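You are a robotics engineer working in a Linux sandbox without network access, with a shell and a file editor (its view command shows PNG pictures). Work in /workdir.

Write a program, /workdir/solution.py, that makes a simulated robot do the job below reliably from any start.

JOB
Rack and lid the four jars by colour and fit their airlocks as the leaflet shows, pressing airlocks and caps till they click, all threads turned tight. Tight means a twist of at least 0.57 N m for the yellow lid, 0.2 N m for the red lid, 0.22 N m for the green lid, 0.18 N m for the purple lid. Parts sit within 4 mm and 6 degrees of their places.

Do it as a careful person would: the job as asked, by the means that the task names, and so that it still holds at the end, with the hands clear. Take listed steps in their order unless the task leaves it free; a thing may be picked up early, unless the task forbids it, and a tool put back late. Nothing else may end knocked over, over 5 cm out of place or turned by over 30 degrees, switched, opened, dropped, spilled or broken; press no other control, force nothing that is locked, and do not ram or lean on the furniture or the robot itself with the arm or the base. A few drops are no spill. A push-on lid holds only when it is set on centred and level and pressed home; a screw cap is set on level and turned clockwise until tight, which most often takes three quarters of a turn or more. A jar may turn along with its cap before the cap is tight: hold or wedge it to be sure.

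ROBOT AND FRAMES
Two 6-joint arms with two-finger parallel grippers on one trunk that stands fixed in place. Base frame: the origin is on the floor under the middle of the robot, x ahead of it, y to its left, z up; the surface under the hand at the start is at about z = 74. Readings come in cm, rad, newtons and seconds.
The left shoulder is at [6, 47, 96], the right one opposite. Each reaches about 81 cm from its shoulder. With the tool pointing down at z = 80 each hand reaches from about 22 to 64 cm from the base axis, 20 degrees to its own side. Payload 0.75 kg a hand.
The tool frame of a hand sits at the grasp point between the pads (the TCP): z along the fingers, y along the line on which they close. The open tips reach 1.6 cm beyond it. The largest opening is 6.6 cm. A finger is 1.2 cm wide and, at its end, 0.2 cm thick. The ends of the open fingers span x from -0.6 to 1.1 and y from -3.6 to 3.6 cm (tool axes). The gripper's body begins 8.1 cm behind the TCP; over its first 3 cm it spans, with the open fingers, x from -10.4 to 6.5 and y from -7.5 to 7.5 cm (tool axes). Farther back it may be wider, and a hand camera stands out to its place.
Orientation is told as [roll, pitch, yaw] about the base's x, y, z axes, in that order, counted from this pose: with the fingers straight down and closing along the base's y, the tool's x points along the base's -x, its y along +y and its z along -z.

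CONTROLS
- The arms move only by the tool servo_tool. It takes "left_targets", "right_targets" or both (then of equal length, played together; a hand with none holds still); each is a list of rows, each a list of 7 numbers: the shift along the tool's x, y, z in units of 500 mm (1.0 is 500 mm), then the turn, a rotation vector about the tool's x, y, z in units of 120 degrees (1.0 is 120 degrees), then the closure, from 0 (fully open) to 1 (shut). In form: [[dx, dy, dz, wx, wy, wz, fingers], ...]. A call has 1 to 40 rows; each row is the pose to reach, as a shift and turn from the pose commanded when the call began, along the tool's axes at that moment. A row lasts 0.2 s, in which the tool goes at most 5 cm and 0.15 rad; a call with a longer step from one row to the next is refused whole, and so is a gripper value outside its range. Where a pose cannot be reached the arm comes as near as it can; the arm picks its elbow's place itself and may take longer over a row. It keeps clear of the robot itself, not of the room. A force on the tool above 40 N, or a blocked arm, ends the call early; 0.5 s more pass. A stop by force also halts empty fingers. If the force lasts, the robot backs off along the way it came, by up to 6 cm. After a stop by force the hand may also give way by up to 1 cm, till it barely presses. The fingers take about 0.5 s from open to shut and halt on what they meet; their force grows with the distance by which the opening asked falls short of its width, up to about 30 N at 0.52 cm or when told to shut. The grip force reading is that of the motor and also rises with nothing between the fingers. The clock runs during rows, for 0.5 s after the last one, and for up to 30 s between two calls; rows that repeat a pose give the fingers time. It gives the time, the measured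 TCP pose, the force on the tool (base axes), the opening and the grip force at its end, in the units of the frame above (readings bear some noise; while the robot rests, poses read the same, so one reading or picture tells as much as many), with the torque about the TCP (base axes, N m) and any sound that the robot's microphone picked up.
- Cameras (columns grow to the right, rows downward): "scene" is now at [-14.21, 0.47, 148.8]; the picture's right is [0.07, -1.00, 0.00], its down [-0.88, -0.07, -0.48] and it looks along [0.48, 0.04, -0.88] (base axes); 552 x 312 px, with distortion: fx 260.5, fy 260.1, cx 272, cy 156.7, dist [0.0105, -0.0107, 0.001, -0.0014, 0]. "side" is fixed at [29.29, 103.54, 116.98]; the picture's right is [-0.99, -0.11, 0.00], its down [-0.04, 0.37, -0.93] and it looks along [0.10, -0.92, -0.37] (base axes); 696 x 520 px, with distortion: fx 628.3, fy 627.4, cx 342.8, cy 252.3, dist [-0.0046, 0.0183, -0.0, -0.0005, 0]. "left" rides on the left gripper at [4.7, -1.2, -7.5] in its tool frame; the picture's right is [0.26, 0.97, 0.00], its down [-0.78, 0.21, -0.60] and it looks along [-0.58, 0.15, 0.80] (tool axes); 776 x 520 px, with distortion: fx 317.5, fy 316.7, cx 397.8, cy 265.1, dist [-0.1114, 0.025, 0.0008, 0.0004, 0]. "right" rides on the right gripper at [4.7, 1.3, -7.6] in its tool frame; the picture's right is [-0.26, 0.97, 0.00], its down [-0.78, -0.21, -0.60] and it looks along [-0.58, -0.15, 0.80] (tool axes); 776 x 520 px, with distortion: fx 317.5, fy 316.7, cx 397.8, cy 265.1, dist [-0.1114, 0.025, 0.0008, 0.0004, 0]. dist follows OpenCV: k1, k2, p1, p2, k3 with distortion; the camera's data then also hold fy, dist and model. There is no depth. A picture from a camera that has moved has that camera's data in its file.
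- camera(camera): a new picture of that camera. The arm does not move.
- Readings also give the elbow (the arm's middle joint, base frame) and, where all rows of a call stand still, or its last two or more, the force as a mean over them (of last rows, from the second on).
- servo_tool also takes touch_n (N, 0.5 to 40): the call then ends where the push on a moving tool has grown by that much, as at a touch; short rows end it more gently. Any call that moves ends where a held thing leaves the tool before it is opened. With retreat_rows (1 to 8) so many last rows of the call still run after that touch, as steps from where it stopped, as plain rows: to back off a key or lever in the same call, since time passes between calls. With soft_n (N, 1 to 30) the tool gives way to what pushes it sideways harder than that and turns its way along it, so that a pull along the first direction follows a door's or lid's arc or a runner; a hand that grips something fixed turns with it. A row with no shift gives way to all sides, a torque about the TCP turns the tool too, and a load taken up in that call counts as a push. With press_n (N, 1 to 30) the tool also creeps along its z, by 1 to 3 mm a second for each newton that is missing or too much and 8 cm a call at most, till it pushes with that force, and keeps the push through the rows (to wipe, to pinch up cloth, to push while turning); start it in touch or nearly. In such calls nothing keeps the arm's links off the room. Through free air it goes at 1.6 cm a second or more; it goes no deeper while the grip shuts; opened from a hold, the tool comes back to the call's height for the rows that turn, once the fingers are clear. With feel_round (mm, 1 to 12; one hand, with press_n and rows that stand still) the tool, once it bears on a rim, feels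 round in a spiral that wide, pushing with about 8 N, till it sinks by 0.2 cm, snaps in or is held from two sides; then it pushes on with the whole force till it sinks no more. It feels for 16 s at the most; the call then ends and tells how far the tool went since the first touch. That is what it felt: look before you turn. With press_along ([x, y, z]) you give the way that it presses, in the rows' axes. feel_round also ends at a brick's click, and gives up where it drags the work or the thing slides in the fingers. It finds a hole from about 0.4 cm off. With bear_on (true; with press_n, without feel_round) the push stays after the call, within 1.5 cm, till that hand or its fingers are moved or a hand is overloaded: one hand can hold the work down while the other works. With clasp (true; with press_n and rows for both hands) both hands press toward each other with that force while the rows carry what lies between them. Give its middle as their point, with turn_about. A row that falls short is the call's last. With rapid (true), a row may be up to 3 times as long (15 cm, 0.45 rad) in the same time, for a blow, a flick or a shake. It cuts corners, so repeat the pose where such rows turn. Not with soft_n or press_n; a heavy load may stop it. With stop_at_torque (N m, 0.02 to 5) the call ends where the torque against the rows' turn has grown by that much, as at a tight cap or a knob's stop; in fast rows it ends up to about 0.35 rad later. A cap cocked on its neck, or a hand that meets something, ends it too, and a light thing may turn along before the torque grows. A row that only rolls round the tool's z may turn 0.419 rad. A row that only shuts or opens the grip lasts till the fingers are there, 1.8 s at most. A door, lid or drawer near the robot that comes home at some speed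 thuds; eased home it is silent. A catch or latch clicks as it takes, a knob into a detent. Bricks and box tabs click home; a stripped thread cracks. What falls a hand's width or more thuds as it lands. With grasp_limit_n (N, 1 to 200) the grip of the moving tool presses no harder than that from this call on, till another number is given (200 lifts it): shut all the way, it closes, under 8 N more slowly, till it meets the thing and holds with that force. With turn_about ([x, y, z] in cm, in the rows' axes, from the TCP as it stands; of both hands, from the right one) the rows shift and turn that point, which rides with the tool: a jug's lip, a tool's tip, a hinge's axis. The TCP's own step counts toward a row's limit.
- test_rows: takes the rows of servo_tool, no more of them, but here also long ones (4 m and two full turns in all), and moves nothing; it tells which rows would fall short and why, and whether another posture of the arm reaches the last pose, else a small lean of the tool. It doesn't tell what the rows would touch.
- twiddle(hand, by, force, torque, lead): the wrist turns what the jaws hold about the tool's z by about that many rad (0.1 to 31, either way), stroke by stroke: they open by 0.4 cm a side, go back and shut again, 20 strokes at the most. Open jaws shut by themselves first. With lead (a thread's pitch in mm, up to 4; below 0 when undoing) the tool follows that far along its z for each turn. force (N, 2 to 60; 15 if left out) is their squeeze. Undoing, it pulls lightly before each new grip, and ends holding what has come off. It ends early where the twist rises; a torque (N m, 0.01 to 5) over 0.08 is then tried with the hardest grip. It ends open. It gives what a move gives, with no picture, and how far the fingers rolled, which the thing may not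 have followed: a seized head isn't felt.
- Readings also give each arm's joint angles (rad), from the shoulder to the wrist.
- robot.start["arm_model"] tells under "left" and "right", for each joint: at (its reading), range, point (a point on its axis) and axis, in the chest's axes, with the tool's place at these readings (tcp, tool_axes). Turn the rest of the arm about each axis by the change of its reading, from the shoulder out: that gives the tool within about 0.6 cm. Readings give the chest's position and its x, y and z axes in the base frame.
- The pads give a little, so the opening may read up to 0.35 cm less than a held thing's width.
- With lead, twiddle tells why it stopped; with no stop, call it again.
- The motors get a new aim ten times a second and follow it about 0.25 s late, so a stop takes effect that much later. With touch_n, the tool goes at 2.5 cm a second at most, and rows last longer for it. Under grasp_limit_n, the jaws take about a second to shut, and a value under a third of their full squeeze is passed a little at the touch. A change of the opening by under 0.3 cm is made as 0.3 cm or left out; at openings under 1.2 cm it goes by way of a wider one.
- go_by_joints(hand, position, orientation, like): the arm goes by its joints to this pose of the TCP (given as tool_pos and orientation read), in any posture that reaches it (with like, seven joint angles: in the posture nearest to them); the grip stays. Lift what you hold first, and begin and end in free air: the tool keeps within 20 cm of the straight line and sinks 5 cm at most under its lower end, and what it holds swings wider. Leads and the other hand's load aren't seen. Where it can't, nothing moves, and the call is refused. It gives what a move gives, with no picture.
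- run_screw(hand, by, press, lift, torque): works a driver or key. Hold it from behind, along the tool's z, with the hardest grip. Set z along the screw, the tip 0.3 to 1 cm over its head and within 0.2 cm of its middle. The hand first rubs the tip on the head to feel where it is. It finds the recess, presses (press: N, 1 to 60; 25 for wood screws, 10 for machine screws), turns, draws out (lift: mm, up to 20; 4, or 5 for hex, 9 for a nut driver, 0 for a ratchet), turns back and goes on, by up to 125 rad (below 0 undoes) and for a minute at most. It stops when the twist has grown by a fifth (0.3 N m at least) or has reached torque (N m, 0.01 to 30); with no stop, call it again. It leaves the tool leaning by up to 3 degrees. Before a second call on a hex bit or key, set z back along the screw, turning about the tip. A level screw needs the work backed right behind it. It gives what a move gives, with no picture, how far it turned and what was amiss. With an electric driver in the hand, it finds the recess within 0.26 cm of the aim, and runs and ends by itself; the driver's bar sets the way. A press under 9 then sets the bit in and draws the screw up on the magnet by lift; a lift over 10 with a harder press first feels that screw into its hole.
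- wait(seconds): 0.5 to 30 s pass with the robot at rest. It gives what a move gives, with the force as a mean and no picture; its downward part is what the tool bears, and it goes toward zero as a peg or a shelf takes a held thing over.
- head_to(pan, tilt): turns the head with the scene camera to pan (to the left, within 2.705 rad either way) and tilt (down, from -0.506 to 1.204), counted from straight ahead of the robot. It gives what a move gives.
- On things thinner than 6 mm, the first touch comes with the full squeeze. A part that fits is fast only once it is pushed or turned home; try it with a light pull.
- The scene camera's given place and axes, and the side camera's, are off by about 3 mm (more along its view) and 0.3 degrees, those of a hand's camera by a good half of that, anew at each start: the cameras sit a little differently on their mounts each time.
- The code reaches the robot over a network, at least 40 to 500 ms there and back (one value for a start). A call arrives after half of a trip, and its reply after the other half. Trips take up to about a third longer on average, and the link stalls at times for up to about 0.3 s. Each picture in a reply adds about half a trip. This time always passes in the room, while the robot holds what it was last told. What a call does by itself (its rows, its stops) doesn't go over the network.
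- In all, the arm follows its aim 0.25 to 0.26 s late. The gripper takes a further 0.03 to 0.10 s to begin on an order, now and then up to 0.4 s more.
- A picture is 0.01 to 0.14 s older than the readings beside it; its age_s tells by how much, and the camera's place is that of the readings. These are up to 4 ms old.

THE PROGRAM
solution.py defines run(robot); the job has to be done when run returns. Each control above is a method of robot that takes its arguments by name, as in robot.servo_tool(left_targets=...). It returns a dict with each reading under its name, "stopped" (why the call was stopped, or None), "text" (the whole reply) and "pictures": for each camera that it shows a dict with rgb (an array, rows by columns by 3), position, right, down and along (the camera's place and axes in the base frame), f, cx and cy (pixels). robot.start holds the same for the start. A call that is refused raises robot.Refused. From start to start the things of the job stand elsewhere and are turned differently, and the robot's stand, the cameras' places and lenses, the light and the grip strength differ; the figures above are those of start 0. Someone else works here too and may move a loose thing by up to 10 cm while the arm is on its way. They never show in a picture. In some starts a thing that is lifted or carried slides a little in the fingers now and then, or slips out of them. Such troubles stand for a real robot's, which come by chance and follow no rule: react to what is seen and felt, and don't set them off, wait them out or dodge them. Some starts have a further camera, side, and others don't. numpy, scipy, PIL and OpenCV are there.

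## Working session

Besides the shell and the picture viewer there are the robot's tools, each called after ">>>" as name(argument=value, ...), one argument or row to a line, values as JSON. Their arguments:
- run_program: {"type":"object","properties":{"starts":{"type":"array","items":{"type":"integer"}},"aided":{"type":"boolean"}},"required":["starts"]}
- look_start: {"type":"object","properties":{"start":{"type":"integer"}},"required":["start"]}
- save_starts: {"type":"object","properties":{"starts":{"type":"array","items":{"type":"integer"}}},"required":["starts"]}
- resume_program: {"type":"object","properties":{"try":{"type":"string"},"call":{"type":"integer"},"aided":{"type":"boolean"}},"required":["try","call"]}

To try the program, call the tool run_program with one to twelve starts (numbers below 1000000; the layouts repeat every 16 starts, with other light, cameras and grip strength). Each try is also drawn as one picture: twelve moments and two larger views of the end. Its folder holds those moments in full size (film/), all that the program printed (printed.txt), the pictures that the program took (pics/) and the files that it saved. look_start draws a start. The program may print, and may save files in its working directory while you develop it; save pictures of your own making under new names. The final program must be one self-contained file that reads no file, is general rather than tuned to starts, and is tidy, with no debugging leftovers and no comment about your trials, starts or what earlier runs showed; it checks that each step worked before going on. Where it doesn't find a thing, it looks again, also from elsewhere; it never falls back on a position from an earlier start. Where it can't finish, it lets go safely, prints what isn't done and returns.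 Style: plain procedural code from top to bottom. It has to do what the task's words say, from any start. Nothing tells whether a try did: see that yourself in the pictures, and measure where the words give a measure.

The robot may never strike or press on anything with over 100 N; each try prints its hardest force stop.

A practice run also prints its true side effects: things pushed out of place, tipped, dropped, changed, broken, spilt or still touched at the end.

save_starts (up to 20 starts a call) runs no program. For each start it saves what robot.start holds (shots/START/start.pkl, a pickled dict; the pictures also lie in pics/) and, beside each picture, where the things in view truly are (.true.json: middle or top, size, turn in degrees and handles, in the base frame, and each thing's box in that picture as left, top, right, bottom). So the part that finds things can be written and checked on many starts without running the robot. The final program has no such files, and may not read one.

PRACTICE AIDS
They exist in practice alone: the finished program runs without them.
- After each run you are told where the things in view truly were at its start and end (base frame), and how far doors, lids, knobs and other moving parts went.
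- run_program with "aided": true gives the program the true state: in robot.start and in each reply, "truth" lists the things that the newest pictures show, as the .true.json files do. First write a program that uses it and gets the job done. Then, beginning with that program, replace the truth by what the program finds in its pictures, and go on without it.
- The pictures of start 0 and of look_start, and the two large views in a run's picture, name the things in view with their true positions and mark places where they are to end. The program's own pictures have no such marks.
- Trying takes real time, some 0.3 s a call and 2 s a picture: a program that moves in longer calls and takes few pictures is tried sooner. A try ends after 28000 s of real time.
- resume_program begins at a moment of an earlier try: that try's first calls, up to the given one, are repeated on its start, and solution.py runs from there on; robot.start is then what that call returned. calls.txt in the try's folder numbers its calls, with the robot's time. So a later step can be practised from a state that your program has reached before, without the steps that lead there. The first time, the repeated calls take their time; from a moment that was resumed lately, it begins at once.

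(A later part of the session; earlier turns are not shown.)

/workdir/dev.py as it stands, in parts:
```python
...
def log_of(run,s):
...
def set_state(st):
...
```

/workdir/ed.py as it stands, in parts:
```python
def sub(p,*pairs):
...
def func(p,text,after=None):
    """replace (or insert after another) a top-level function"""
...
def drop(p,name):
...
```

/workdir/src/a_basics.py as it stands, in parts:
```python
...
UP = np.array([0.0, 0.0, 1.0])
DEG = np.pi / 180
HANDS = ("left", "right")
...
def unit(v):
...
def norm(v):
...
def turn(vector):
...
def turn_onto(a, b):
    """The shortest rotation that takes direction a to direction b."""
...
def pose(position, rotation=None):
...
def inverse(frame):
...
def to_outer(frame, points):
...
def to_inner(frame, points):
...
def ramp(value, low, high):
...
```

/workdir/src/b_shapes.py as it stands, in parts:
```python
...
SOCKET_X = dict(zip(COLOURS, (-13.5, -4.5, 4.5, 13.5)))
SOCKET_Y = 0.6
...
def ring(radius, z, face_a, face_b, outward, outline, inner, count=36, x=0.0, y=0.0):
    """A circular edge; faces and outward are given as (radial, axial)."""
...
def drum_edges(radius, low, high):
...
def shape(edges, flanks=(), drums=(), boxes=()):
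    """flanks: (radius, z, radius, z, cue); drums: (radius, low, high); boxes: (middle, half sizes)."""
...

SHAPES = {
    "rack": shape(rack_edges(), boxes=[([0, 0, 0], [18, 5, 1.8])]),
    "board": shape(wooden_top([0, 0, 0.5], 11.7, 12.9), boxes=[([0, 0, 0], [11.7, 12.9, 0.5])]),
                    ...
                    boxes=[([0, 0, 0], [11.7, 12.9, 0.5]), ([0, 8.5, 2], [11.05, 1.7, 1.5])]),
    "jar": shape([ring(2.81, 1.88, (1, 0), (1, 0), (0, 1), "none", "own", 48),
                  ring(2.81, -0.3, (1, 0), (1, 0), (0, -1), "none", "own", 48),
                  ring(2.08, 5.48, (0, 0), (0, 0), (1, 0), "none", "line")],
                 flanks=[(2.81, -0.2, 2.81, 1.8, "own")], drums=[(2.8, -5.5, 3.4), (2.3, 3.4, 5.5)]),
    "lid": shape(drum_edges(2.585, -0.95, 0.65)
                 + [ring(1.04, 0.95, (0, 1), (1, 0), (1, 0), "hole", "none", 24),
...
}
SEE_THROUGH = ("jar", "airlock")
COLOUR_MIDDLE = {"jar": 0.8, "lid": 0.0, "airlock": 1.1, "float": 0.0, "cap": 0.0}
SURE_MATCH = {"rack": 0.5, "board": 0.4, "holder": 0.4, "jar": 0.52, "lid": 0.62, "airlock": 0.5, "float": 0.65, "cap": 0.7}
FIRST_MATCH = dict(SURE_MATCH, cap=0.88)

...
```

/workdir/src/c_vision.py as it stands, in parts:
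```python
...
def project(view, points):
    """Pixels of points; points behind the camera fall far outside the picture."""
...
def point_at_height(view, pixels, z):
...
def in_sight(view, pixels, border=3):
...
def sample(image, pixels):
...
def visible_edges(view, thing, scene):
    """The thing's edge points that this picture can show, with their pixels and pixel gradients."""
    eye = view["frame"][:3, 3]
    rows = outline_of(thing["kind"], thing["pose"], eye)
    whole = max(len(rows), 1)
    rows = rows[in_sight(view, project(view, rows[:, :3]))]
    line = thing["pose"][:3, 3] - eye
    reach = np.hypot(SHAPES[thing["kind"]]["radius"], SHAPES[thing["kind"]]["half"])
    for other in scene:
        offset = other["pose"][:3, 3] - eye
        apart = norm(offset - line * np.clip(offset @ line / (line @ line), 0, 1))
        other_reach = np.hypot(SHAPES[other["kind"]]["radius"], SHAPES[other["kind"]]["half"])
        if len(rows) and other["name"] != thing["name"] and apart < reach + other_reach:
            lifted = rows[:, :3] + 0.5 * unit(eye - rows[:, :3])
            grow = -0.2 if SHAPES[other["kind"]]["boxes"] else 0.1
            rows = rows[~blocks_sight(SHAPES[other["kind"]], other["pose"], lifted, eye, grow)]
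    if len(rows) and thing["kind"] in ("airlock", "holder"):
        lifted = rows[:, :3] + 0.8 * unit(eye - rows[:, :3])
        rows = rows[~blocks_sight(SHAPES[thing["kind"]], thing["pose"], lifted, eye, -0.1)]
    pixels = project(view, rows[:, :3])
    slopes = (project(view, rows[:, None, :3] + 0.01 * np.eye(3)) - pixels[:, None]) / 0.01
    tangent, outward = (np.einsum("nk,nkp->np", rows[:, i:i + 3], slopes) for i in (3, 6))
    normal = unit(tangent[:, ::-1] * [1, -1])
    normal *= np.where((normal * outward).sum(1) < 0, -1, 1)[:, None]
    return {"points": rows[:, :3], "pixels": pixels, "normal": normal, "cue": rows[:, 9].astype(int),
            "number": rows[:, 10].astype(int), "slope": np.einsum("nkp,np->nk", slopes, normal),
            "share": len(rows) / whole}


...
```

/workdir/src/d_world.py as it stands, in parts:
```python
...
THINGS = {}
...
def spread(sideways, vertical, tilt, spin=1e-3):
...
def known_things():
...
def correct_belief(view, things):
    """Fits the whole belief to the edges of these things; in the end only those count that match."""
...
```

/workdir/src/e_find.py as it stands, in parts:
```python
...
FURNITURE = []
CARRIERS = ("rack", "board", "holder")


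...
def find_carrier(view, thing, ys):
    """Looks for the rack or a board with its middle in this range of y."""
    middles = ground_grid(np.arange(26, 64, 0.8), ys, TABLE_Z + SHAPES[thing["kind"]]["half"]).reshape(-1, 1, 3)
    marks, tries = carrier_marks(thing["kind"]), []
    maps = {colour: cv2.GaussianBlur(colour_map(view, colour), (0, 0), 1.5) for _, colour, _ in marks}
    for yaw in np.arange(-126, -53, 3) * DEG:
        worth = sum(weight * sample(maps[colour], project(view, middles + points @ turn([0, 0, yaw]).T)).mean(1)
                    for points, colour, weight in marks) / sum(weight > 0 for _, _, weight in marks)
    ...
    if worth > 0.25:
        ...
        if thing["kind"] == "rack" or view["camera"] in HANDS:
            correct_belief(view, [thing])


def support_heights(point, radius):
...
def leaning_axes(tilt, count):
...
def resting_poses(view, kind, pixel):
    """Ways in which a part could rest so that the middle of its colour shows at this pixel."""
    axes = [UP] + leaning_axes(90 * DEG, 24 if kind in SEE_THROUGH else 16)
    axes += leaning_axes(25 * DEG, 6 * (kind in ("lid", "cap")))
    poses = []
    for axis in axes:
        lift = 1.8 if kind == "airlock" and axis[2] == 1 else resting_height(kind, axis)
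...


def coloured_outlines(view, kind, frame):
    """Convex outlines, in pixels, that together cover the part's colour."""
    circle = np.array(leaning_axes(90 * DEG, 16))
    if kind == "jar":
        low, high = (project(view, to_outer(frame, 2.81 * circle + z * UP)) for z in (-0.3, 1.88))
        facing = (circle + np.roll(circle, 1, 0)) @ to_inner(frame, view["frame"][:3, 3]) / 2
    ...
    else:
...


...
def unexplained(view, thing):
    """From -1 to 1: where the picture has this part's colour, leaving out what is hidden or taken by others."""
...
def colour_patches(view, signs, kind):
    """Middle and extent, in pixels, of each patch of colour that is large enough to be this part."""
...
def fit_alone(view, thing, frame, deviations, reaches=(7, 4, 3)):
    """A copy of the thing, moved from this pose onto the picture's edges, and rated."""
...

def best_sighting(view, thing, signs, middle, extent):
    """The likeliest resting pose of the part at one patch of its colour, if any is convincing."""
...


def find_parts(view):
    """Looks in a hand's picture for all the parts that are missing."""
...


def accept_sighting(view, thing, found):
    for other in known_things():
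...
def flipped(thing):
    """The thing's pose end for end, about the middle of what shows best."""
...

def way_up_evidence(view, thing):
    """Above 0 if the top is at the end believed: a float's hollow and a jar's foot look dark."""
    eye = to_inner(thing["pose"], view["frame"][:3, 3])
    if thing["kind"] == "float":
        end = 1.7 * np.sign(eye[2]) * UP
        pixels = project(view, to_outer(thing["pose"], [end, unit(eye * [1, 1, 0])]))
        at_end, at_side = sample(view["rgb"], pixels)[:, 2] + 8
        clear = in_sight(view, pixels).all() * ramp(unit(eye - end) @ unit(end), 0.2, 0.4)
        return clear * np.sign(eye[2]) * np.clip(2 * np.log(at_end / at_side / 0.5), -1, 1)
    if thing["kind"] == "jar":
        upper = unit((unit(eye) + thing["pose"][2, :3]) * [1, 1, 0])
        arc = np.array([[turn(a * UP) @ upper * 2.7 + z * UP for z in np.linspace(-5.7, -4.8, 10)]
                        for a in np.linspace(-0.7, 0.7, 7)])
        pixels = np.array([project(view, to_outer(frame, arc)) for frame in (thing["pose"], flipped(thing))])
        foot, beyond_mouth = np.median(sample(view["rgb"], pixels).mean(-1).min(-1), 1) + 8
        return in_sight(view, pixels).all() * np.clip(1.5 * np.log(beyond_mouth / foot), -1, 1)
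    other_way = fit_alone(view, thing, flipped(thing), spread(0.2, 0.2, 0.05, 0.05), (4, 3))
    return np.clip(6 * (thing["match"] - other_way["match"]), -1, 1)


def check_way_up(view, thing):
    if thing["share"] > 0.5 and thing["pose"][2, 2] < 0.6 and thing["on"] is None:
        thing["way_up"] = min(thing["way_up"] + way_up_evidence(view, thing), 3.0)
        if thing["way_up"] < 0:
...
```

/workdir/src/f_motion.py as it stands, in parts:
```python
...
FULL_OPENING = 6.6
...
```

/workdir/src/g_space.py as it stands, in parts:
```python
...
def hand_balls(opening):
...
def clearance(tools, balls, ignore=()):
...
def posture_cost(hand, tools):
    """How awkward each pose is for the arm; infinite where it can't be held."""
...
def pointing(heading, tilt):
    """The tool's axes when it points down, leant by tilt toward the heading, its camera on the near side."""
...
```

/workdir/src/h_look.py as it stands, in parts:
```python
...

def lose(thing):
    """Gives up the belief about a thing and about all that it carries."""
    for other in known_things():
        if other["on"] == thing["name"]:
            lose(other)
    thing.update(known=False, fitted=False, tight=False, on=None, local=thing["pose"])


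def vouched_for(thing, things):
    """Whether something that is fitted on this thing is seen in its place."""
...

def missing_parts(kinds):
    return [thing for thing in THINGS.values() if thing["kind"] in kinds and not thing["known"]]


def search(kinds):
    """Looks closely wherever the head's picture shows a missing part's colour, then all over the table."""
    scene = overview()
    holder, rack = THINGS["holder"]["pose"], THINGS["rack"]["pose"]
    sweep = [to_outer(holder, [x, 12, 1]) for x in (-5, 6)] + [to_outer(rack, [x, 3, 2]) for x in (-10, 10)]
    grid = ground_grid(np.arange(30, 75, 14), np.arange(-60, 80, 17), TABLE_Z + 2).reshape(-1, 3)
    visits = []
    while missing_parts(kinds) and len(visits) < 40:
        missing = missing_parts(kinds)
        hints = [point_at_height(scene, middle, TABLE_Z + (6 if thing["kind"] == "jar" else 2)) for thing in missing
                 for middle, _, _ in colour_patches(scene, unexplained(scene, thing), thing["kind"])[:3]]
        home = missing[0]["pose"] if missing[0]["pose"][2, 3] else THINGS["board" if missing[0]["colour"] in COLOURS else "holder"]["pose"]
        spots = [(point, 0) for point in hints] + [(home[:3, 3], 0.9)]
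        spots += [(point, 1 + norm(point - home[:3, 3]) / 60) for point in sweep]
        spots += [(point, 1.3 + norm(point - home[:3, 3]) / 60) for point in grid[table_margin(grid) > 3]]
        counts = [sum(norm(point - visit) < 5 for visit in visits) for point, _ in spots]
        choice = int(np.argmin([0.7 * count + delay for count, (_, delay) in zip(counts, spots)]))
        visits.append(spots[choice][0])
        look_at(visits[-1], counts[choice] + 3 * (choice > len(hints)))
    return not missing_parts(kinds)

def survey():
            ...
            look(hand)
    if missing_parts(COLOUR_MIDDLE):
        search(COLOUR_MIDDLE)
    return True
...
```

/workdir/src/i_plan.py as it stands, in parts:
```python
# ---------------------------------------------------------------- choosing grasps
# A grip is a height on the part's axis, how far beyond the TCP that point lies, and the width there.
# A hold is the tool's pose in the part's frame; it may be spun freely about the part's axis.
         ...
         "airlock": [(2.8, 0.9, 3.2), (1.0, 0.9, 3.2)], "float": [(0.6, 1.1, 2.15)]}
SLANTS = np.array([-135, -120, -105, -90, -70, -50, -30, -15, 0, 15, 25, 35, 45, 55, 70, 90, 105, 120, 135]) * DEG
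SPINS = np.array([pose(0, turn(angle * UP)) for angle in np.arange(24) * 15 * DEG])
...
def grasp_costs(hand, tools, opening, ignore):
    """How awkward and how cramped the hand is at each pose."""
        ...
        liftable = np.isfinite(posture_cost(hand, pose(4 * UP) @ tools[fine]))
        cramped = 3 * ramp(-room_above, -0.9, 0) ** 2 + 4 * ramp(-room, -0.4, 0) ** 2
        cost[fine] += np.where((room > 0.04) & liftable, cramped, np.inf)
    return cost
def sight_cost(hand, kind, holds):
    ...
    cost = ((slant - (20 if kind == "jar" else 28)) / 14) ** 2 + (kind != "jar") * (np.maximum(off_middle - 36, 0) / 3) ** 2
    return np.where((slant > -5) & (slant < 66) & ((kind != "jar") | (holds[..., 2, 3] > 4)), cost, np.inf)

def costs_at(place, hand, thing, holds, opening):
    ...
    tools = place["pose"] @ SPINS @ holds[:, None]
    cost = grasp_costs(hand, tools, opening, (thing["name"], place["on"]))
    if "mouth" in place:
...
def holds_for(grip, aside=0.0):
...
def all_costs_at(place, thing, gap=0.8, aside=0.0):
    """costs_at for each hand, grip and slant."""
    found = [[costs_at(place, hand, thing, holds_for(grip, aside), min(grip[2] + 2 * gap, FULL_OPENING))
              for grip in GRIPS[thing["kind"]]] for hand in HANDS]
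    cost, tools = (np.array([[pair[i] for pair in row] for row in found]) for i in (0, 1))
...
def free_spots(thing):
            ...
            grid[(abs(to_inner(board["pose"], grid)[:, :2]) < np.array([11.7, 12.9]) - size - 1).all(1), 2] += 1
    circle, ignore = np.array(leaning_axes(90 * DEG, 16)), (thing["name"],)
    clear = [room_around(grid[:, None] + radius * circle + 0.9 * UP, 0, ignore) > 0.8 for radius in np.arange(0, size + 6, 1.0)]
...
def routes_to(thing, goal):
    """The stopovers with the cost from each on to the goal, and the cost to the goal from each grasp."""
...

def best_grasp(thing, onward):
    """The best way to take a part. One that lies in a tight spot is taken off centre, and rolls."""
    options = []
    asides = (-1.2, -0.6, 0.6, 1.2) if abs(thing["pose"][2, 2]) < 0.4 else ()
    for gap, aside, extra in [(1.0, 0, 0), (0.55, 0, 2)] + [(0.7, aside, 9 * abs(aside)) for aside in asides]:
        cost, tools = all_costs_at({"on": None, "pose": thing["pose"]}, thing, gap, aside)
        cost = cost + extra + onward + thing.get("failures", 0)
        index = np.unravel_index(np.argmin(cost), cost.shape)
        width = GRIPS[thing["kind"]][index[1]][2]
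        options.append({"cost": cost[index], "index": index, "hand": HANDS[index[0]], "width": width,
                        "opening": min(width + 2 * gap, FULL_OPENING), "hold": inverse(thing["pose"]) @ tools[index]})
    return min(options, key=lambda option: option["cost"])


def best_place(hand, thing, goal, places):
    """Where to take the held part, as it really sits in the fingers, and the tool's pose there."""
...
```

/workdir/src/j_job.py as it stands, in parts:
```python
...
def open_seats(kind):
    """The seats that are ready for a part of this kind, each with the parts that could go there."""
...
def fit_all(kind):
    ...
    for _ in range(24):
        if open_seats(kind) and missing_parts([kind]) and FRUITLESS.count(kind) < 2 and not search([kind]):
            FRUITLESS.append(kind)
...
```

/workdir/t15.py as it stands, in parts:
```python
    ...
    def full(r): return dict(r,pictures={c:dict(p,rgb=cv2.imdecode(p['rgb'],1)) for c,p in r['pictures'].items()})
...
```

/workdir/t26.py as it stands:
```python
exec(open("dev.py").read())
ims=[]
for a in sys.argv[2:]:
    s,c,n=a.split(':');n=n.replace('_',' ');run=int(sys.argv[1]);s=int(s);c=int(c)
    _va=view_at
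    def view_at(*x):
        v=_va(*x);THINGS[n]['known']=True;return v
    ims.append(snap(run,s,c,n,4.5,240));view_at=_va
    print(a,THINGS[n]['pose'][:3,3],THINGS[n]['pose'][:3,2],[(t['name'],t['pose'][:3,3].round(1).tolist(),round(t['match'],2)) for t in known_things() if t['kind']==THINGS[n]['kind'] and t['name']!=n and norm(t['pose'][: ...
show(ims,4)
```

```bash
cd /workdir && sed -i "s/project(v,arc)/project(v,to_outer(t['pose'],arc))/" t29.py && python3 t29.py
```

```text
11 12 d30 ez0.04 ratio 0.47 dip [0.  5.2] 
11 939 d23 ez0.05 ratio 0.46 dip [0.  0.6] 
11 942 d23 ez-0.61 ratio 0.33 dip [0. 0.] [185 184 183 183 182 181 180 179 177 175 174 172]
11 944 d23 ez-0.41 ratio 0.36 dip [0.  1.9] 
11 946 d16 ez0.26 ratio 0.10 dip [0.  5.5] 
11 948 d13 ez0.18 ratio 0.17 dip [ 0.  11.4] [220 220 220 219 219 217 201 195 212 217 213 198]
11 950 d10 ez0.23 ratio 0.13 dip [ 0.  17.9] 
12 36 d28 ez-0.48 ratio 0.30 dip [1.1 0. ] 
12 38 d28 ez-0.53 ratio 0.19 dip [3.8 0. ] 
12 621 d22 ez-0.60 ratio 0.13 dip [5.9 0. ] [129 130 130 129 127 125 123 122 123 124 127 130]
12 623 d18 ez-0.66 ratio 0.15 dip [10.1  0.4] 
12 626 d16 ez-0.72 ratio 0.11 dip [8.4 0.4] 
12 630 d19 ez-0.65 ratio 0.15 dip [9.3 0. ] [128 128 128 127 125 121 118 117 118 120 124 128]
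12 678 d28 ez-0.65 ratio 0.16 dip [3.2 0.1] 
12 680 d24 ez-0.74 ratio 0.09 dip [5.  0.1] 
7 646 d24 ez0.53 ratio 0.59 dip [0.  5.4] 
7 654 d21 ez0.57 ratio 0.74 dip [0.  4.8] 
7 700 d24 ez-0.09 ratio 0.55 dip [0.  3.4] [164 165 165 165 164 164 163 161 157 147 127 103]
7 816 d23 ez-0.21 ratio 0.48 dip [2.9 0. ] 
7 818 d23 ez-0.39 ratio 0.38 dip [0. 0.] 
7 820 d23 ez-0.44 ratio 0.13 dip [1.8 0.1] [122 122 122 121 119 117 115 114 114 115 116 116]
7 822 d16 ez-0.46 ratio 0.17 dip [5.2 0.1] 
7 824 d12 ez-0.53 ratio 0.21 dip [7.7 0. ] 
```

```bash
cd /workdir && python3 - <<'E'
from dev import *
for s,lo,hi,n in ((8,526,530,'green'),(11,117,123,'yellow')):
  for r in log_of(14,s):
    if lo<=r[0]<=hi and r[1]=='servo_tool': print(s,r[0],r[3]['t'],len(r[2].get('left_targets',[])),r[3]['left_tool_pos'],r[3]['left_grip_width'],r[3]['left_finger_force'],(r[3]['stopped'] or '')[:150],[(x['name'][-3:],x['centre'],x['tilt']) for x in r[3]['truth'] if n in x['name']])
E
./o.py 14 8 808 826 -l | cut -c1-150 | head -24
```

```text
8 526 856.1 14 [32.59, 6.64, 86.87] 5.2 33.2  [('jar', [32.7, 6.6, 80.5], 1), ('lid', [32.8, 6.6, 85.7], 1)]
8 527 857.6 5 [32.58, 6.64, 86.88] 5.2 33.4  [('jar', [32.7, 6.6, 80.5], 1), ('lid', [32.8, 6.6, 85.7], 1)]
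8 528 859.9 7 [32.45, 6.71, 90.66] 0.0 23.6 stopped in row 7 (left hand): the held thing left the tool; the commanded pose is now the measured one [('jar', [32.4, 6.6, 80.5], 0), ('lid', [32.4, 6.6, 85.7], 0)]
8 529 863.7 16 [36.89, 2.98, 102.56] 0.0 23.7  [('jar', [32.4, 6.6, 80.5], 0), ('lid', [32.4, 6.6, 85.7], 0)]
8 530 867.9 18 [27.8, 49.35, 105.17] 0.0 23.7  [('jar', [32.4, 6.6, 80.5], 0), ('lid', [32.4, 6.6, 85.7], 0)]
11 118 197.5 1 [48.28, 32.0, 86.44] 4.26 33.1  [('jar', [48.4, 32.2, 80.5], 1), ('lid', [30.8, 40.0, 75.9], 0)]
11 119 199.4 6 [48.14, 32.02, 90.0] 4.26 33.1  [('jar', [48.2, 32.2, 84.1], 1), ('lid', [30.8, 40.0, 75.9], 0)]
11 121 202.1 9 [37.33, 23.12, 91.18] 0.0 23.5 stopped in row 6 (left hand): the held thing left the tool; the commanded pose is now the measured one [('jar', [47.6, 20.0, 76.8], 90), ('lid', [30.8, 40.0, 75.9], 0)]
11 122 205.1 12 [28.51, 49.82, 105.44] 0.0 23.4  [('jar', [47.6, 20.0, 76.8], 90), ('lid', [30.8, 40.0, 75.9], 0)]
810 1309 look r float 1(32.9,-2.87,93.9) t1 m0.86 s0.35 err(0.05,0.23,-0.02) T3 rack m0.74 in(0.40,-0.11,1.84)
810 1309 <enter = True
813 1313 look r float 1(32.9,-2.75,90.2) t0 m0.00 s0.00 err(-0.13,-0.16,0.01) T0 rack m0.77
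813 1313 <float_is_in right float 1(32.9,-2.75,90.2) t0 m0.00 s0.00 err(-0.13,-0.16,0.01) T0 @airlock 4(32.9,-2.61,93.7) t0 = True
813 1313 <put = True
813 1313 >fit_all cap
813 1313 <best_grasp cap 1(34.0,-34.0,75.2) t20 m0.00 s0.00 = grasp right g0 sl25 c16.7 o5.8
813 1313 <best_grasp cap 2(34.9,-18.3,75.6) t1 m0.00 s0.00 err(0.02,0.14,0.03) T0 = grasp left g0 sl45 c10.3 o5.8
813 1313 <best_grasp cap 3(41.1,-12.6,75.6) t0 m0.00 s0.00 err(0.02,0.11,0.07) T0 = grasp right g0 sl25 c17.0 o5.8
813 1313 <best_grasp cap 4(39.4,-24.1,75.7) t1 m0.00 s0.00 = grasp right g0 sl25 c16.9 o5.8
813 1313 >bring cap 2(34.9,-18.3,75.6) t1 m0.00 s0.00 err(0.02,0.14,0.03) T0 @airlock 1(32.5,24.0,92.8) t0 
813 1313 <best_grasp cap 2(34.9,-18.3,75.6) t1 m0.00 s0.00 err(0.02,0.14,0.03) T0 = grasp left g0 sl45 c10.3 o5.8
814 1318 <travel left (34.0,-17.4,82.7) = False
814 1318 <pick cap 2(34.9,-18.3,75.6) t1 m0.00 s0.00 err(0.02,0.14,0.03) T0 = None
814 1318 <best_grasp cap 1(34.0,-34.0,75.2) t20 m0.00 s0.00 = grasp right g0 sl25 c16.7 o5.8
814 1318 <best_grasp cap 2(34.9,-18.3,75.6) t1 m0.00 s0.00 err(0.02,0.14,0.03) T0 = grasp left g0 sl45 c12.3 o5.8
814 1318 <best_grasp cap 3(41.1,-12.6,75.6) t0 m0.00 s0.00 err(0.02,0.11,0.07) T0 = grasp right g0 sl25 c17.0 o5.8
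814 1318 <best_grasp cap 4(39.4,-24.1,75.7) t1 m0.00 s0.00 = grasp right g0 sl25 c16.9 o5.8
814 1318 >bring cap 2(34.9,-18.3,75.6) t1 m0.00 s0.00 err(0.02,0.14,0.03) T0 @airlock 1(32.5,24.0,92.8) t0 
814 1318 <best_grasp cap 2(34.9,-18.3,75.6) t1 m0.00 s0.00 err(0.02,0.14,0.03) T0 = grasp left g0 sl45 c12.3 o5.8
814 1318 <travel left (34.0,-17.4,82.7) = False
814 1318 <pick cap 2(34.9,-18.3,75.6) t1 m0.00 s0.00 err(0.02,0.14,0.03) T0 = None
814 1318 <best_grasp cap 1(34.0,-34.0,75.2) t20 m0.00 s0.00 = grasp right g0 sl25 c16.7 o5.8
814 1318 <best_grasp cap 2(34.9,-18.3,75.6) t1 m0.00 s0.00 err(0.02,0.14,0.03) T0 = grasp left g0 sl45 c14.3 o5.8
```

```bash
cd /workdir && python3 - <<'E'
from dev import *
for s,lo,hi,n in ((0,311,327,'yellow'),(11,411,417,'yellow')):
  for r in log_of(14,s):
    if lo<=r[0]<=hi and r[1]=='servo_tool':
        T=r[3]['truth'];R=T[0];j=[x for x in T if x['name']==n+' banded jar'][0];l=[x for x in T if x['name']==n+' lid'][0];S=to_outer(pose(R['centre'],turn([0,0,R['yaw']*DEG])),[-13.5,.6,0])
        print(s,r[0],r[3]['left_tool_pos'][2],r[3]['left_ft_force'],(np.array(j['centre'])-S*[1,1,0]).round(1),(np.array(l['centre'])-j['centre']).round(1)[:2],j['tilt'])
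E
./o.py 14 0 296 312 -l | grep look | cut -c1-130
```

```text
0 312 89.88 [0.1, -0.2, -0.8] [ 0.6 -0.3 83.5] [-0.1  0. ] 0
0 313 89.57 [2.8, -1.6, -1.2] [ 0.3 -0.1 83.2] [0. 0.] 0
0 314 89.58 [-3.6, 3.2, -4.1] [ 0.3 -0.1 83.2] [0.1 0. ] 0
0 315 89.07 [5.1, -3.3, 13.5] [ 0.4 -0.2 82.7] [0. 0.] 0
0 316 88.9 [-4.4, 3.4, -3.0] [ 0.4 -0.2 82.8] [ 0.2 -0.3] 4
0 318 90.56 [-4.6, 3.2, -7.0] [ 0.1 -0.  84.5] [ 0.3 -0.3] 5
0 319 90.31 [9.1, -8.7, -0.6] [ 0.2 -0.  84.2] [ 0.  -0.1] 1
0 321 90.04 [-0.2, 0.4, -1.2] [ 0.4 -0.2 83.9] [0. 0.] 0
0 323 89.32 [6.5, -6.5, 0.5] [ 0.1 -0.  83.2] [ 0.  -0.1] 1
0 324 89.34 [3.7, -3.1, -4.0] [ 0.1 -0.  83.2] [0.1 0. ] 1
0 325 89.38 [2.2, -3.6, -1.5] [ 0.1 -0.  83.3] [0.1 0. ] 1
0 326 88.3 [5.5, -4.7, -1.0] [ 0.2 -0.1 82.2] [0. 0.] 1
0 327 86.65 [4.0, -0.6, 6.9] [ 0.1 -0.  80.5] [0.1 0. ] 1
11 412 89.98 [5.1, -3.4, 2.5] [ 0.4 -0.3 83.5] [0. 0.] 1
11 413 89.94 [0.7, -2.2, -0.3] [ 0.4 -0.2 83.4] [-0.1  0. ] 1
11 414 89.84 [-3.5, 2.4, -2.0] [ 0.3 -0.1 83.3] [0.  0.1] 0
11 415 89.13 [0.6, -1.6, 4.7] [ 0.2 -0.2 82.6] [0. 0.] 0
11 416 89.05 [-0.1, -0.6, 0.1] [ 0.4 -0.5 82.7] [ 0.3 -0.3] 4
304 558 look r yellow jar(37.1,-0.78,96.8) t34 m0.93 s0.58 err(-0.13,-0.00,0.10) T33 rack m0.83
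307 568 look l yellow jar(33.0,26.0,85.0) t1 m0.11 s0.60 err(-0.08,-0.00,0.04) T1 rack m0.81
309 570 look l yellow jar(32.7,25.8,84.6) t1 m0.09 s0.62 err(-0.07,0.03,-0.01) T0 rack m0.82
311 572 look l yellow jar(32.4,26.0,83.6) t0 m0.09 s0.62 err(-0.10,0.05,0.02) T0 rack m0.82
```

```bash
cd /workdir && for a in "1 130 138" "5 131 138" "7 138 145" "12 136 143" "12 155 163"; do ./o.py 14 $a -l | grep -v best_grasp | cut -c1-115 | sed 's/ rack m[0-9.]*//'; done; python3 t26.py 14 1:136:purple_jar 5:136:green_jar 7:143:red_jar 12:142:green_jar >/dev/null
```

```text
130 210 look l yellow jar(32.9,15.5,80.5) t0 m0.72 s1.00 err(-0.03,-0.02,-0.01) T0
130 210 <sits_in yellow jar(32.9,15.5,80.5) t0 m0.72 s1.00 err(-0.03,-0.02,-0.01) T0 @rack(32.9,15.5,80.5) t0 2.60 
130 210 <put = True
130 210 >bring purple jar(65.5,37.3,76.9) t95 m0.52 s0.83 err(-0.54,0.05,0.20) T90 @rack(33.1,-11.4,80.5) t0 
132 215 look l purple jar(65.5,37.3,76.9) t94 m0.52 s1.00 err(-0.53,0.05,0.21) T90
134 217 look l purple jar(65.5,37.3,76.9) t94 m0.37 s1.00 err(-0.54,0.05,0.21) T90
137 221 <lose purple jar(65.5,37.3,76.9) t94 m0.19 s0.96 err(-0.54,0.05,0.21) T90 = None
137 221 look l purple jar(65.5,37.3,76.9) t94 m0.19 s0.96 err(-0.54,0.05,0.21) T90
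138 222 <lose purple jar(65.5,37.3,76.9) t94 m0.19 s0.96 err(-0.54,0.05,0.21) T90 = None
133 225 look l green jar(41.5,70.4,76.8) t90 m0.77 s0.90 err(-0.14,-0.06,0.11) T90
135 227 look l green jar(41.5,70.4,76.8) t90 m0.54 s0.89 err(-0.15,-0.06,0.11) T90
137 229 <lose green jar(41.5,70.4,76.8) t90 m0.04 s0.90 err(-0.15,-0.07,0.11) T90 = None
137 229 look l green jar(41.5,70.4,76.8) t90 m0.04 s0.90 err(-0.15,-0.07,0.11) T90
138 230 <lose green jar(41.5,70.4,76.8) t90 m0.04 s0.90 err(-0.15,-0.07,0.11) T90 = None
139 273 look l red jar(66.8,39.9,77.0) t94 m0.47 s1.00 err(-0.34,-0.23,0.23) T90
141 275 look l red jar(66.8,39.9,77.0) t94 m0.41 s1.00 err(-0.33,-0.21,0.22) T90
144 280 <lose red jar(66.8,39.9,77.0) t94 m0.18 s1.00 err(-0.33,-0.21,0.22) T90 = None
144 280 look l red jar(66.8,39.9,77.0) t94 m0.18 s1.00 err(-0.33,-0.21,0.22) T90
145 282 <lose red jar(66.8,39.9,77.0) t94 m0.18 s1.00 err(-0.33,-0.21,0.22) T90 = None
136 231 look l yellow jar(34.1,14.3,80.5) t0 m0.79 s0.77 err(-0.01,-0.00,-0.02) T1 in(1.59,0.10,5.58)
136 231 <enter = True
139 235 look l yellow jar(34.0,14.4,80.4) t0 m0.71 s1.00 err(0.03,-0.04,-0.02) T0
139 235 <sits_in yellow jar(34.0,14.4,80.4) t0 m0.71 s1.00 err(0.03,-0.04,-0.02) T0 @rack(34.1,14.4,80.5) t0 2.60 =
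139 235 <put = True
139 235 >bring green jar(41.7,55.1,76.7) t89 m0.00 s0.00 err(0.03,-0.00,-0.10) T90 @rack(34.0,-3.56,80.5) t0 
142 242 <lose green jar(41.7,55.1,76.7) t89 m0.00 s1.00 = None
142 242 look l green jar(41.7,55.1,76.7) t89 m0.00 s1.00
143 244 <pick green jar(41.7,55.1,76.7) t89 m0.00 s1.00 = None
143 244 >search 
155 268 look l green jar(34.0,59.6,76.7) t89 m0.68 s0.87 err(0.08,-0.11,-0.04) T90
157 270 look l green jar(34.0,59.6,76.7) t89 m0.56 s0.86 err(0.08,-0.12,-0.03) T90
160 274 <lose green jar(34.0,59.6,76.7) t89 m0.05 s0.90 err(0.08,-0.12,-0.03) T90 = None
160 274 look l green jar(34.0,59.6,76.7) t89 m0.05 s0.90 err(0.08,-0.12,-0.03) T90
161 275 <lose green jar(34.0,59.6,76.7) t89 m0.05 s0.90 err(0.08,-0.12,-0.03) T90 = None
163 277 <lose purple lid(32.4,47.0,75.5) t14 m0.12 s1.00 = None
163 277 look l green jar(34.0,59.6,76.7) t89 m0.05 s0.90 err(0.08,-0.12,-0.03) T90
163 277 <pick green jar(34.0,59.6,76.7) t89 m0.05 s0.90 err(0.08,-0.12,-0.03) T90 = None
163 277 >search 
```

View /workdir/v/a.png

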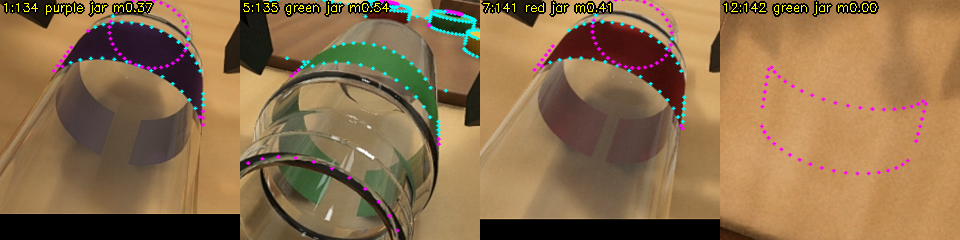

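```bash
cd /workdir && cp -r src src_014 && python3 - <<'E'
from ed import *
# ---- shapes / detection
sub('b','''SHAPES = {
''','''BAND = [ring(2.81, 1.88, (1, 0), (1, 0), (0, 1), "none", "own", 48), ring(2.81, -0.3, (1, 0), (1, 0), (0, -1), "none", "own", 48)]
LID_HEIGHT = 5.2
SHAPES = {
''','''    "jar": shape([ring(2.81, 1.88, (1, 0), (1, 0), (0, 1), "none", "own", 48),
                  ring(2.81, -0.3, (1, 0), (1, 0), (0, -1), "none", "own", 48),
                  ring(2.08, 5.48, (0, 0), (0, 0), (1, 0), "none", "line")],
                 flanks=[(2.81, -0.2, 2.81, 1.8, "own")], drums=[(2.8, -5.5, 3.4), (2.3, 3.4, 5.5)]),
''','''    "jar": shape(BAND + [ring(2.08, 5.48, (0, 0), (0, 0), (1, 0), "none", "line")],
                 flanks=[(2.81, -0.2, 2.81, 1.8, "own")], drums=[(2.8, -5.5, 3.4), (2.3, 3.4, 5.5)]),
    "lidded jar": shape(BAND + drum_edges(2.585, 4.25, 5.85), drums=[(2.8, -5.5, 3.4), (2.6, 4.25, 5.85)],
                        flanks=[(2.81, -0.2, 2.81, 1.8, "own"), (2.58, 4.35, 2.58, 5.75, "own")]),
''','SEE_THROUGH = ("jar", "airlock")\n','','COLOUR_MIDDLE = {"jar": 0.8, ','COLOUR_MIDDLE = {"jar": 0.8, "lidded jar": LID_HEIGHT, ',
'FIRST_MATCH = dict(SURE_MATCH, cap=0.88)','FIRST_MATCH = {**SURE_MATCH, "cap": 0.88, "lidded jar": 0.55}')
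sub('c','thing["kind"] in ("airlock", "holder")','thing["kind"] in ("airlock", "holder", "jar")')
sub('e','''    axes = [UP] + leaning_axes(90 * DEG, 24 if kind in SEE_THROUGH else 16)
    axes += leaning_axes(25 * DEG, 6 * (kind in ("lid", "cap")))
    poses = []
''','''    axes = [UP] + leaning_axes(90 * DEG, 24 if SHAPES[kind]["half"] > 4 else 16)
    axes += leaning_axes(25 * DEG, 6 * (kind in ("lid", "cap")))
    poses = []
    for x in SOCKET_X.values() if "jar" in kind else ():
        for axis, lift in [(UP, 0), (UP, 2.2)] + [(axis, 1) for axis in leaning_axes(22 * DEG, 8)]:
            middle = to_outer(THINGS["rack"]["pose"], [x, SOCKET_Y, lift - 0.8]) + 5.5 * axis
            colour = middle + COLOUR_MIDDLE[kind] * axis
            if norm(point_at_height(view, pixel, colour[2]) - colour) < 3:
                poses.append(pose(middle, turn_onto(UP, axis)))
''','''    if kind == "jar":
        low, high = (project''','''    if kind == "lidded jar":
        return coloured_outlines(view, "jar", frame) + coloured_outlines(view, "lid", frame @ pose(LID_HEIGHT * UP))
    if kind == "jar":
        low, high = (project''')
func('e','''def missing_parts(kinds):
    return [thing for thing in THINGS.values() if thing["kind"] in kinds and not (thing["known"] or thing["on"])]


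def is_lidded(thing):
    return any(other["on"] == thing["name"] and other["kind"] == "lid" for other in THINGS.values())


def find_parts(view):
    """Looks in a hand's picture for all the parts that are missing."""
    for kind, colour in dict.fromkeys((thing["kind"], thing["colour"]) for thing in missing_parts(PARTS)):
        barren = [np.full(2, -99)]
        for thing in [thing for thing in missing_parts([kind]) if thing["colour"] == colour]:
            signs = unexplained(view, thing)
            for middle, extent, distance in colour_patches(view, signs, kind):
                if distance < 48 and norm(np.array(barren) - middle).min() > 3:
                    found = best_sighting(view, dict(thing, kind="lidded jar" if is_lidded(thing) else kind), signs, middle, extent)
                    if found:
                        accept_sighting(view, thing, found)
                        break
                    barren.append(middle)
            else:
                break
'''.replace('def missing_parts','def missing_parts',1),after='best_sighting')
s=open('src/e_find.py').read();i=s.rindex('def find_parts');j=s.index('def accept_sighting');open('src/e_find.py','w').write(s[:i]+s[j:])
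drop('h','missing_parts')
sub('h','missing_parts(COLOUR_MIDDLE)','missing_parts(PARTS)','search(COLOUR_MIDDLE)','search(PARTS)')
sub('e','CARRIERS = ("rack", "board", "holder")','CARRIERS = ("rack", "board", "holder")\nPARTS = ("jar", "lid", "airlock", "float", "cap")',
'''    correct_belief(view, [thing])
    thing.update(way_up=0.0, fitted=False)
''','''    riders = [other for other in THINGS.values() if other["on"] == thing["name"]]
    for rider in riders:
        rider["known"] = True
    correct_belief(view, [thing] + riders)
    thing.update(way_up=float(frame[2, 2] > 0.9), fitted=False)
''')
func('e','''def way_up_evidence(view, thing):
    """Above 0 if the top is at the end believed: a float has a seam round its top, and a jar's foot looks dark."""
    eye = to_inner(thing["pose"], view["frame"][:3, 3])
    ends, sweep = (thing["pose"], flipped(thing)), [turn(angle * UP) for angle in np.linspace(-0.7, 0.7, 11)]
    if thing["kind"] == "float":
        near, end = unit(eye * [1, 1, 0]) * 1.06, np.sign(eye[2]) * UP
        arc = np.array([[way @ near + z * UP for z in np.linspace(1.1, 1.65, 12)] for way in sweep])
        pixels = np.array([project(view, to_outer(frame, arc)) for frame in ends])
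        light = sample(view["rgb"], pixels)[..., 1:].mean((1, 3)) + 8
        banks = np.minimum(np.maximum.accumulate(light, 1), np.maximum.accumulate(light[:, ::-1], 1)[:, ::-1])
        seam = np.clip(25 * np.subtract(*(banks / light).max(1)), -1, 1) * (abs(thing["pose"][2, 2]) < 0.6)
        at_end, at_side = sample(view["rgb"], project(view, to_outer(thing["pose"], [1.7 * end, near])))[:, 2] + 8
        closed = np.clip(1.5 * np.log(at_end / at_side / (0.3 + 0.7 * abs(thing["pose"][2, 2]))), -0.6, 0.6)
        return in_sight(view, pixels).all() * (seam + end[2] * closed * ramp(unit(eye - 1.7 * end) @ end, 0.35, 0.55))
    if thing["kind"] == "jar":
        upper = unit((unit(eye) + thing["pose"][2, :3]) * [1, 1, 0]) * 2.7
        arc = np.array([[way @ upper + z * UP for z in np.linspace(-5.7, -4.8, 10)] for way in sweep])
        pixels = np.array([project(view, to_outer(frame, arc)) for frame in ends])
        foot, beyond_mouth = np.median(sample(view["rgb"], pixels).mean(-1).min(-1), 1) + 8
        return in_sight(view, pixels).all() * np.clip(1.5 * np.log(beyond_mouth / foot), -1, 1)
    other_way = fit_alone(view, thing, flipped(thing), spread(0.2, 0.2, 0.05, 0.05), (4, 3))
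    return np.clip(6 * (thing["match"] - other_way["match"]), -1, 1)
''')
sub('e','''    if thing["share"] > 0.5 and thing["pose"][2, 2] < 0.6 and thing["on"] is None:''',
'''    doubtful = thing["kind"] == "float" or (thing["pose"][2, 2] < 0.6 and not is_lidded(thing))
    if doubtful and thing["share"] > 0.5 and thing["match"] > 0.55 * SURE_MATCH[thing["kind"]]:''')
func('h','''def lose(thing):
    """Gives up the belief about a thing and about all that it carries; only a screwed-on lid stays with its jar."""
    for other in known_things():
        if other["on"] == thing["name"] and other["kind"] == "lid" and other["fitted"]:
            other["known"] = False
        elif other["on"] == thing["name"]:
            lose(other)
    thing.update(known=False, fitted=False, tight=False, on=None, local=thing["pose"])
''')
# ---- planner
s=open('src/i_plan.py').read();i=s.index('# A grip is');j=s.index('SLANTS =')
s=s[:i]+'''# A grip is a height on the part's axis, how far beyond the TCP that point lies, the width there,
# and 1 if the fingers close on the part's ends instead of its sides.
# A hold is the tool's pose in the part's frame; it may be spun freely about the part's axis.
# A place has the pose of the part in it and, unless it is flat ground, the thing whose mouth takes the part.

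GRIPS = {"jar": [(4.6, 1.0, 4.4, 0), (1.6, 0.6, 5.6, 0)], "lidded jar": [(5.35, 1.0, 5.2, 0), (1.6, 0.6, 5.6, 0)],
         "lid": [(0.15, 1.05, 5.2, 0)], "cap": [(0.3, 1.15, 3.8, 0)],
         "airlock": [(2.8, 0.9, 3.2, 0), (1.0, 0.9, 3.2, 0), (-3.1, 1.15, 0.8, 0)],
         "float": [(0.6, 1.1, 2.15, 0), (-1.1, 1.1, 2.15, 0), (0.0, 1.3, 3.4, 1)]}
LOWEST_TIPS = {"jar": 3.0, "lid": -1.2, "airlock": -1.0, "float": -0.5, "cap": -1.0}
'''+s[j:];open('src/i_plan.py','w').write(s)
sub('i','''        cramped = 3 * ramp(-room_above, -0.9, 0) ** 2 + 4 * ramp(-room, -0.4, 0) ** 2
        cost[fine] += np.where((room > 0.04) & liftable, cramped, np.inf)''','''        cramped = 3 * ramp(-room_above, -0.9, 0) ** 2 + 4 * ramp(-room, -0.4, 0) ** 2 + 100 * ramp(-room, -0.05, 0.35) ** 0.5
        cost[fine] += np.where((room > -0.35) & liftable, cramped, np.inf)''',
'''    return np.where((slant > -5) & (slant < 66) & ((kind != "jar") | (holds[..., 2, 3] > 4)), cost, np.inf)''',
'''    return np.where((slant > -12) & (slant < 66) & (holds[..., 2, :] @ [0.3, 0, 1.7, 1] > LOWEST_TIPS[kind]), cost, np.inf)''',
'''    cost = grasp_costs(hand, tools, opening, (thing["name"], place["on"]))''','''    cost = grasp_costs(hand, tools, opening, with_riders(thing) + [place["on"]])''',
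'''np.array(leaning_axes(90 * DEG, 16)), (thing["name"],)''','''np.array(leaning_axes(90 * DEG, 16)), with_riders(thing)''',
'for grip in GRIPS[thing["kind"]]] for','for grip in grips_of(thing)] for')
func('i','''def with_riders(thing):
    return [other["name"] for other in known_things() if thing["name"] in (other["name"], other["on"])]


def grips_of(thing):
    return GRIPS["lidded jar" if is_lidded(thing) else thing["kind"]]
''',after='part_on')
func('i','''def holds_for(grip, aside):
    height, beyond, _, by_ends = grip
    offset = pose([aside * by_ends - 0.3, aside * (1 - by_ends), -beyond])
    return np.array([pose(height * UP, turn([90 * DEG * by_ends, 0, 0]) @ pointing(0, slant)) @ offset for slant in SLANTS])
''')
func('i','''def best_grasp(thing, onward):
    """The best way to take a part. In a tight spot the fingers open less, and one passes closer than the other."""
    options = []
    tight = [(0.5, aside, spin, 8) for aside in (-0.28, 0.28) for spin in (-5, 0, 5)]
    for gap, aside, spin, extra in [(1.0, 0, 0, 0), (0.55, 0, 0, 2), (0.55, 0, 7.5, 2)] + tight:
        cost, tools = all_costs_at({"on": None, "pose": thing["pose"] @ pose(0, turn(spin * DEG * UP))}, thing, gap, aside)
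        cost = cost + extra + onward + thing.get("failures", 0)
        index = np.unravel_index(np.argmin(cost), cost.shape)
        width = grips_of(thing)[index[1]][2]
        options.append({"cost": cost[index], "index": index, "hand": HANDS[index[0]], "width": width,
                        "opening": min(width + 2 * gap, FULL_OPENING), "hold": inverse(thing["pose"]) @ tools[index]})
        if cost[index] < 8:
            break
    return min(options, key=lambda option: option["cost"])
''')
E
cat > t30.py <<'E'
exec(open("dev.py").read())
for run,s,kind in [(14,1,'airlock'),(14,2,'airlock'),(14,8,'airlock'),(14,9,'airlock'),(14,12,'airlock'),(14,7,'airlock'),(14,12,'float'),(14,7,'float'),(14,11,'float')]:
    C=[r for r in log_of(run,s) if r[1]=='checkpoint' and r[2]=='fit_all']
    for r in C:
        set_state(r[3])
        if open_seats(kind) and (kind=='float' or sum(t['tight'] for t in THINGS.values())>=3): break
    goal,parts=open_seats(kind)[-1];t0=time.time();places,onward=routes_to(parts[0],goal);t1=time.time()
    for p in parts:
        if p['pose'][2,2]<.6:
            g=best_grasp(p,onward);T=p['pose']@g['hold']
            print(s,r[0],p['name'],'c%.1f'%g['cost'],'grip',g['index'][1],'slant %.0f'%(SLANTS[g['index'][2]]/DEG),'open',round(g['opening'],2),'lean %.0f'%(np.arcsin(T[2,1])/DEG),'room %.2f'%clearance(T[None],hand_balls(g['opening']),[p['name']])[0],'aside %.2f'%inverse(g['hold'])[1,3],'post %.1f'%posture_cost(g['hand'],T),'t %.1f %.1f'%(t1-t0,time.time()-t1))
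E
python3 t30.py
```

```text
1 600 airlock 3 c37.5 grip 2 slant -120 open 1.8 lean -25 room 0.07 aside -0.28 post 3.2 t 0.9 0.2
1 600 airlock 4 c2.3 grip 0 slant 35 open 5.2 lean -1 room 0.32 aside -0.00 post 0.0 t 0.9 0.2
2 531 airlock 2 c32.9 grip 2 slant 70 open 1.8 lean 6 room 0.12 aside -0.28 post 3.8 t 0.9 0.1
2 531 airlock 3 c31.7 grip 2 slant 70 open 1.8 lean 2 room 0.13 aside -0.28 post 1.9 t 0.9 0.3
8 591 airlock 3 c61.6 grip 2 slant 55 open 1.8 lean -10 room 0.02 aside -0.28 post 3.8 t 0.8 0.1
8 591 airlock 4 c5.0 grip 1 slant 45 open 5.2 lean -0 room 0.53 aside -0.00 post 2.2 t 0.8 0.1
9 539 airlock 2 c24.7 grip 2 slant 70 open 1.9 lean 9 room 0.22 aside 0.00 post 1.7 t 1.0 0.2
9 539 airlock 4 c4.3 grip 0 slant 35 open 5.2 lean -0 room 0.15 aside -0.00 post 0.0 t 1.0 0.2
12 589 airlock 1 c15.9 grip 0 slant 45 open 4.2 lean -18 room 0.21 aside 0.28 post 0.0 t 0.9 0.2
12 589 airlock 4 c19.0 grip 2 slant -105 open 2.8 lean 2 room 1.88 aside 0.00 post 0.1 t 0.9 0.4
7 613 airlock 4 c13.3 grip 1 slant 55 open 4.3 lean 14 room 0.11 aside -0.00 post 2.5 t 0.9 0.1
12 707 float 3 c19.4 grip 1 slant 105 open 4.15 lean 4 room 0.49 aside -0.00 post 0.0 t 1.0 0.1
7 729 float 4 c18.4 grip 0 slant 55 open 3.15 lean 3 room 0.12 aside -0.28 post 2.4 t 0.9 0.1
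11 831 float 3 c19.3 grip 1 slant 70 open 4.15 lean 1 room 0.34 aside -0.00 post 0.0 t 1.1 0.2
```

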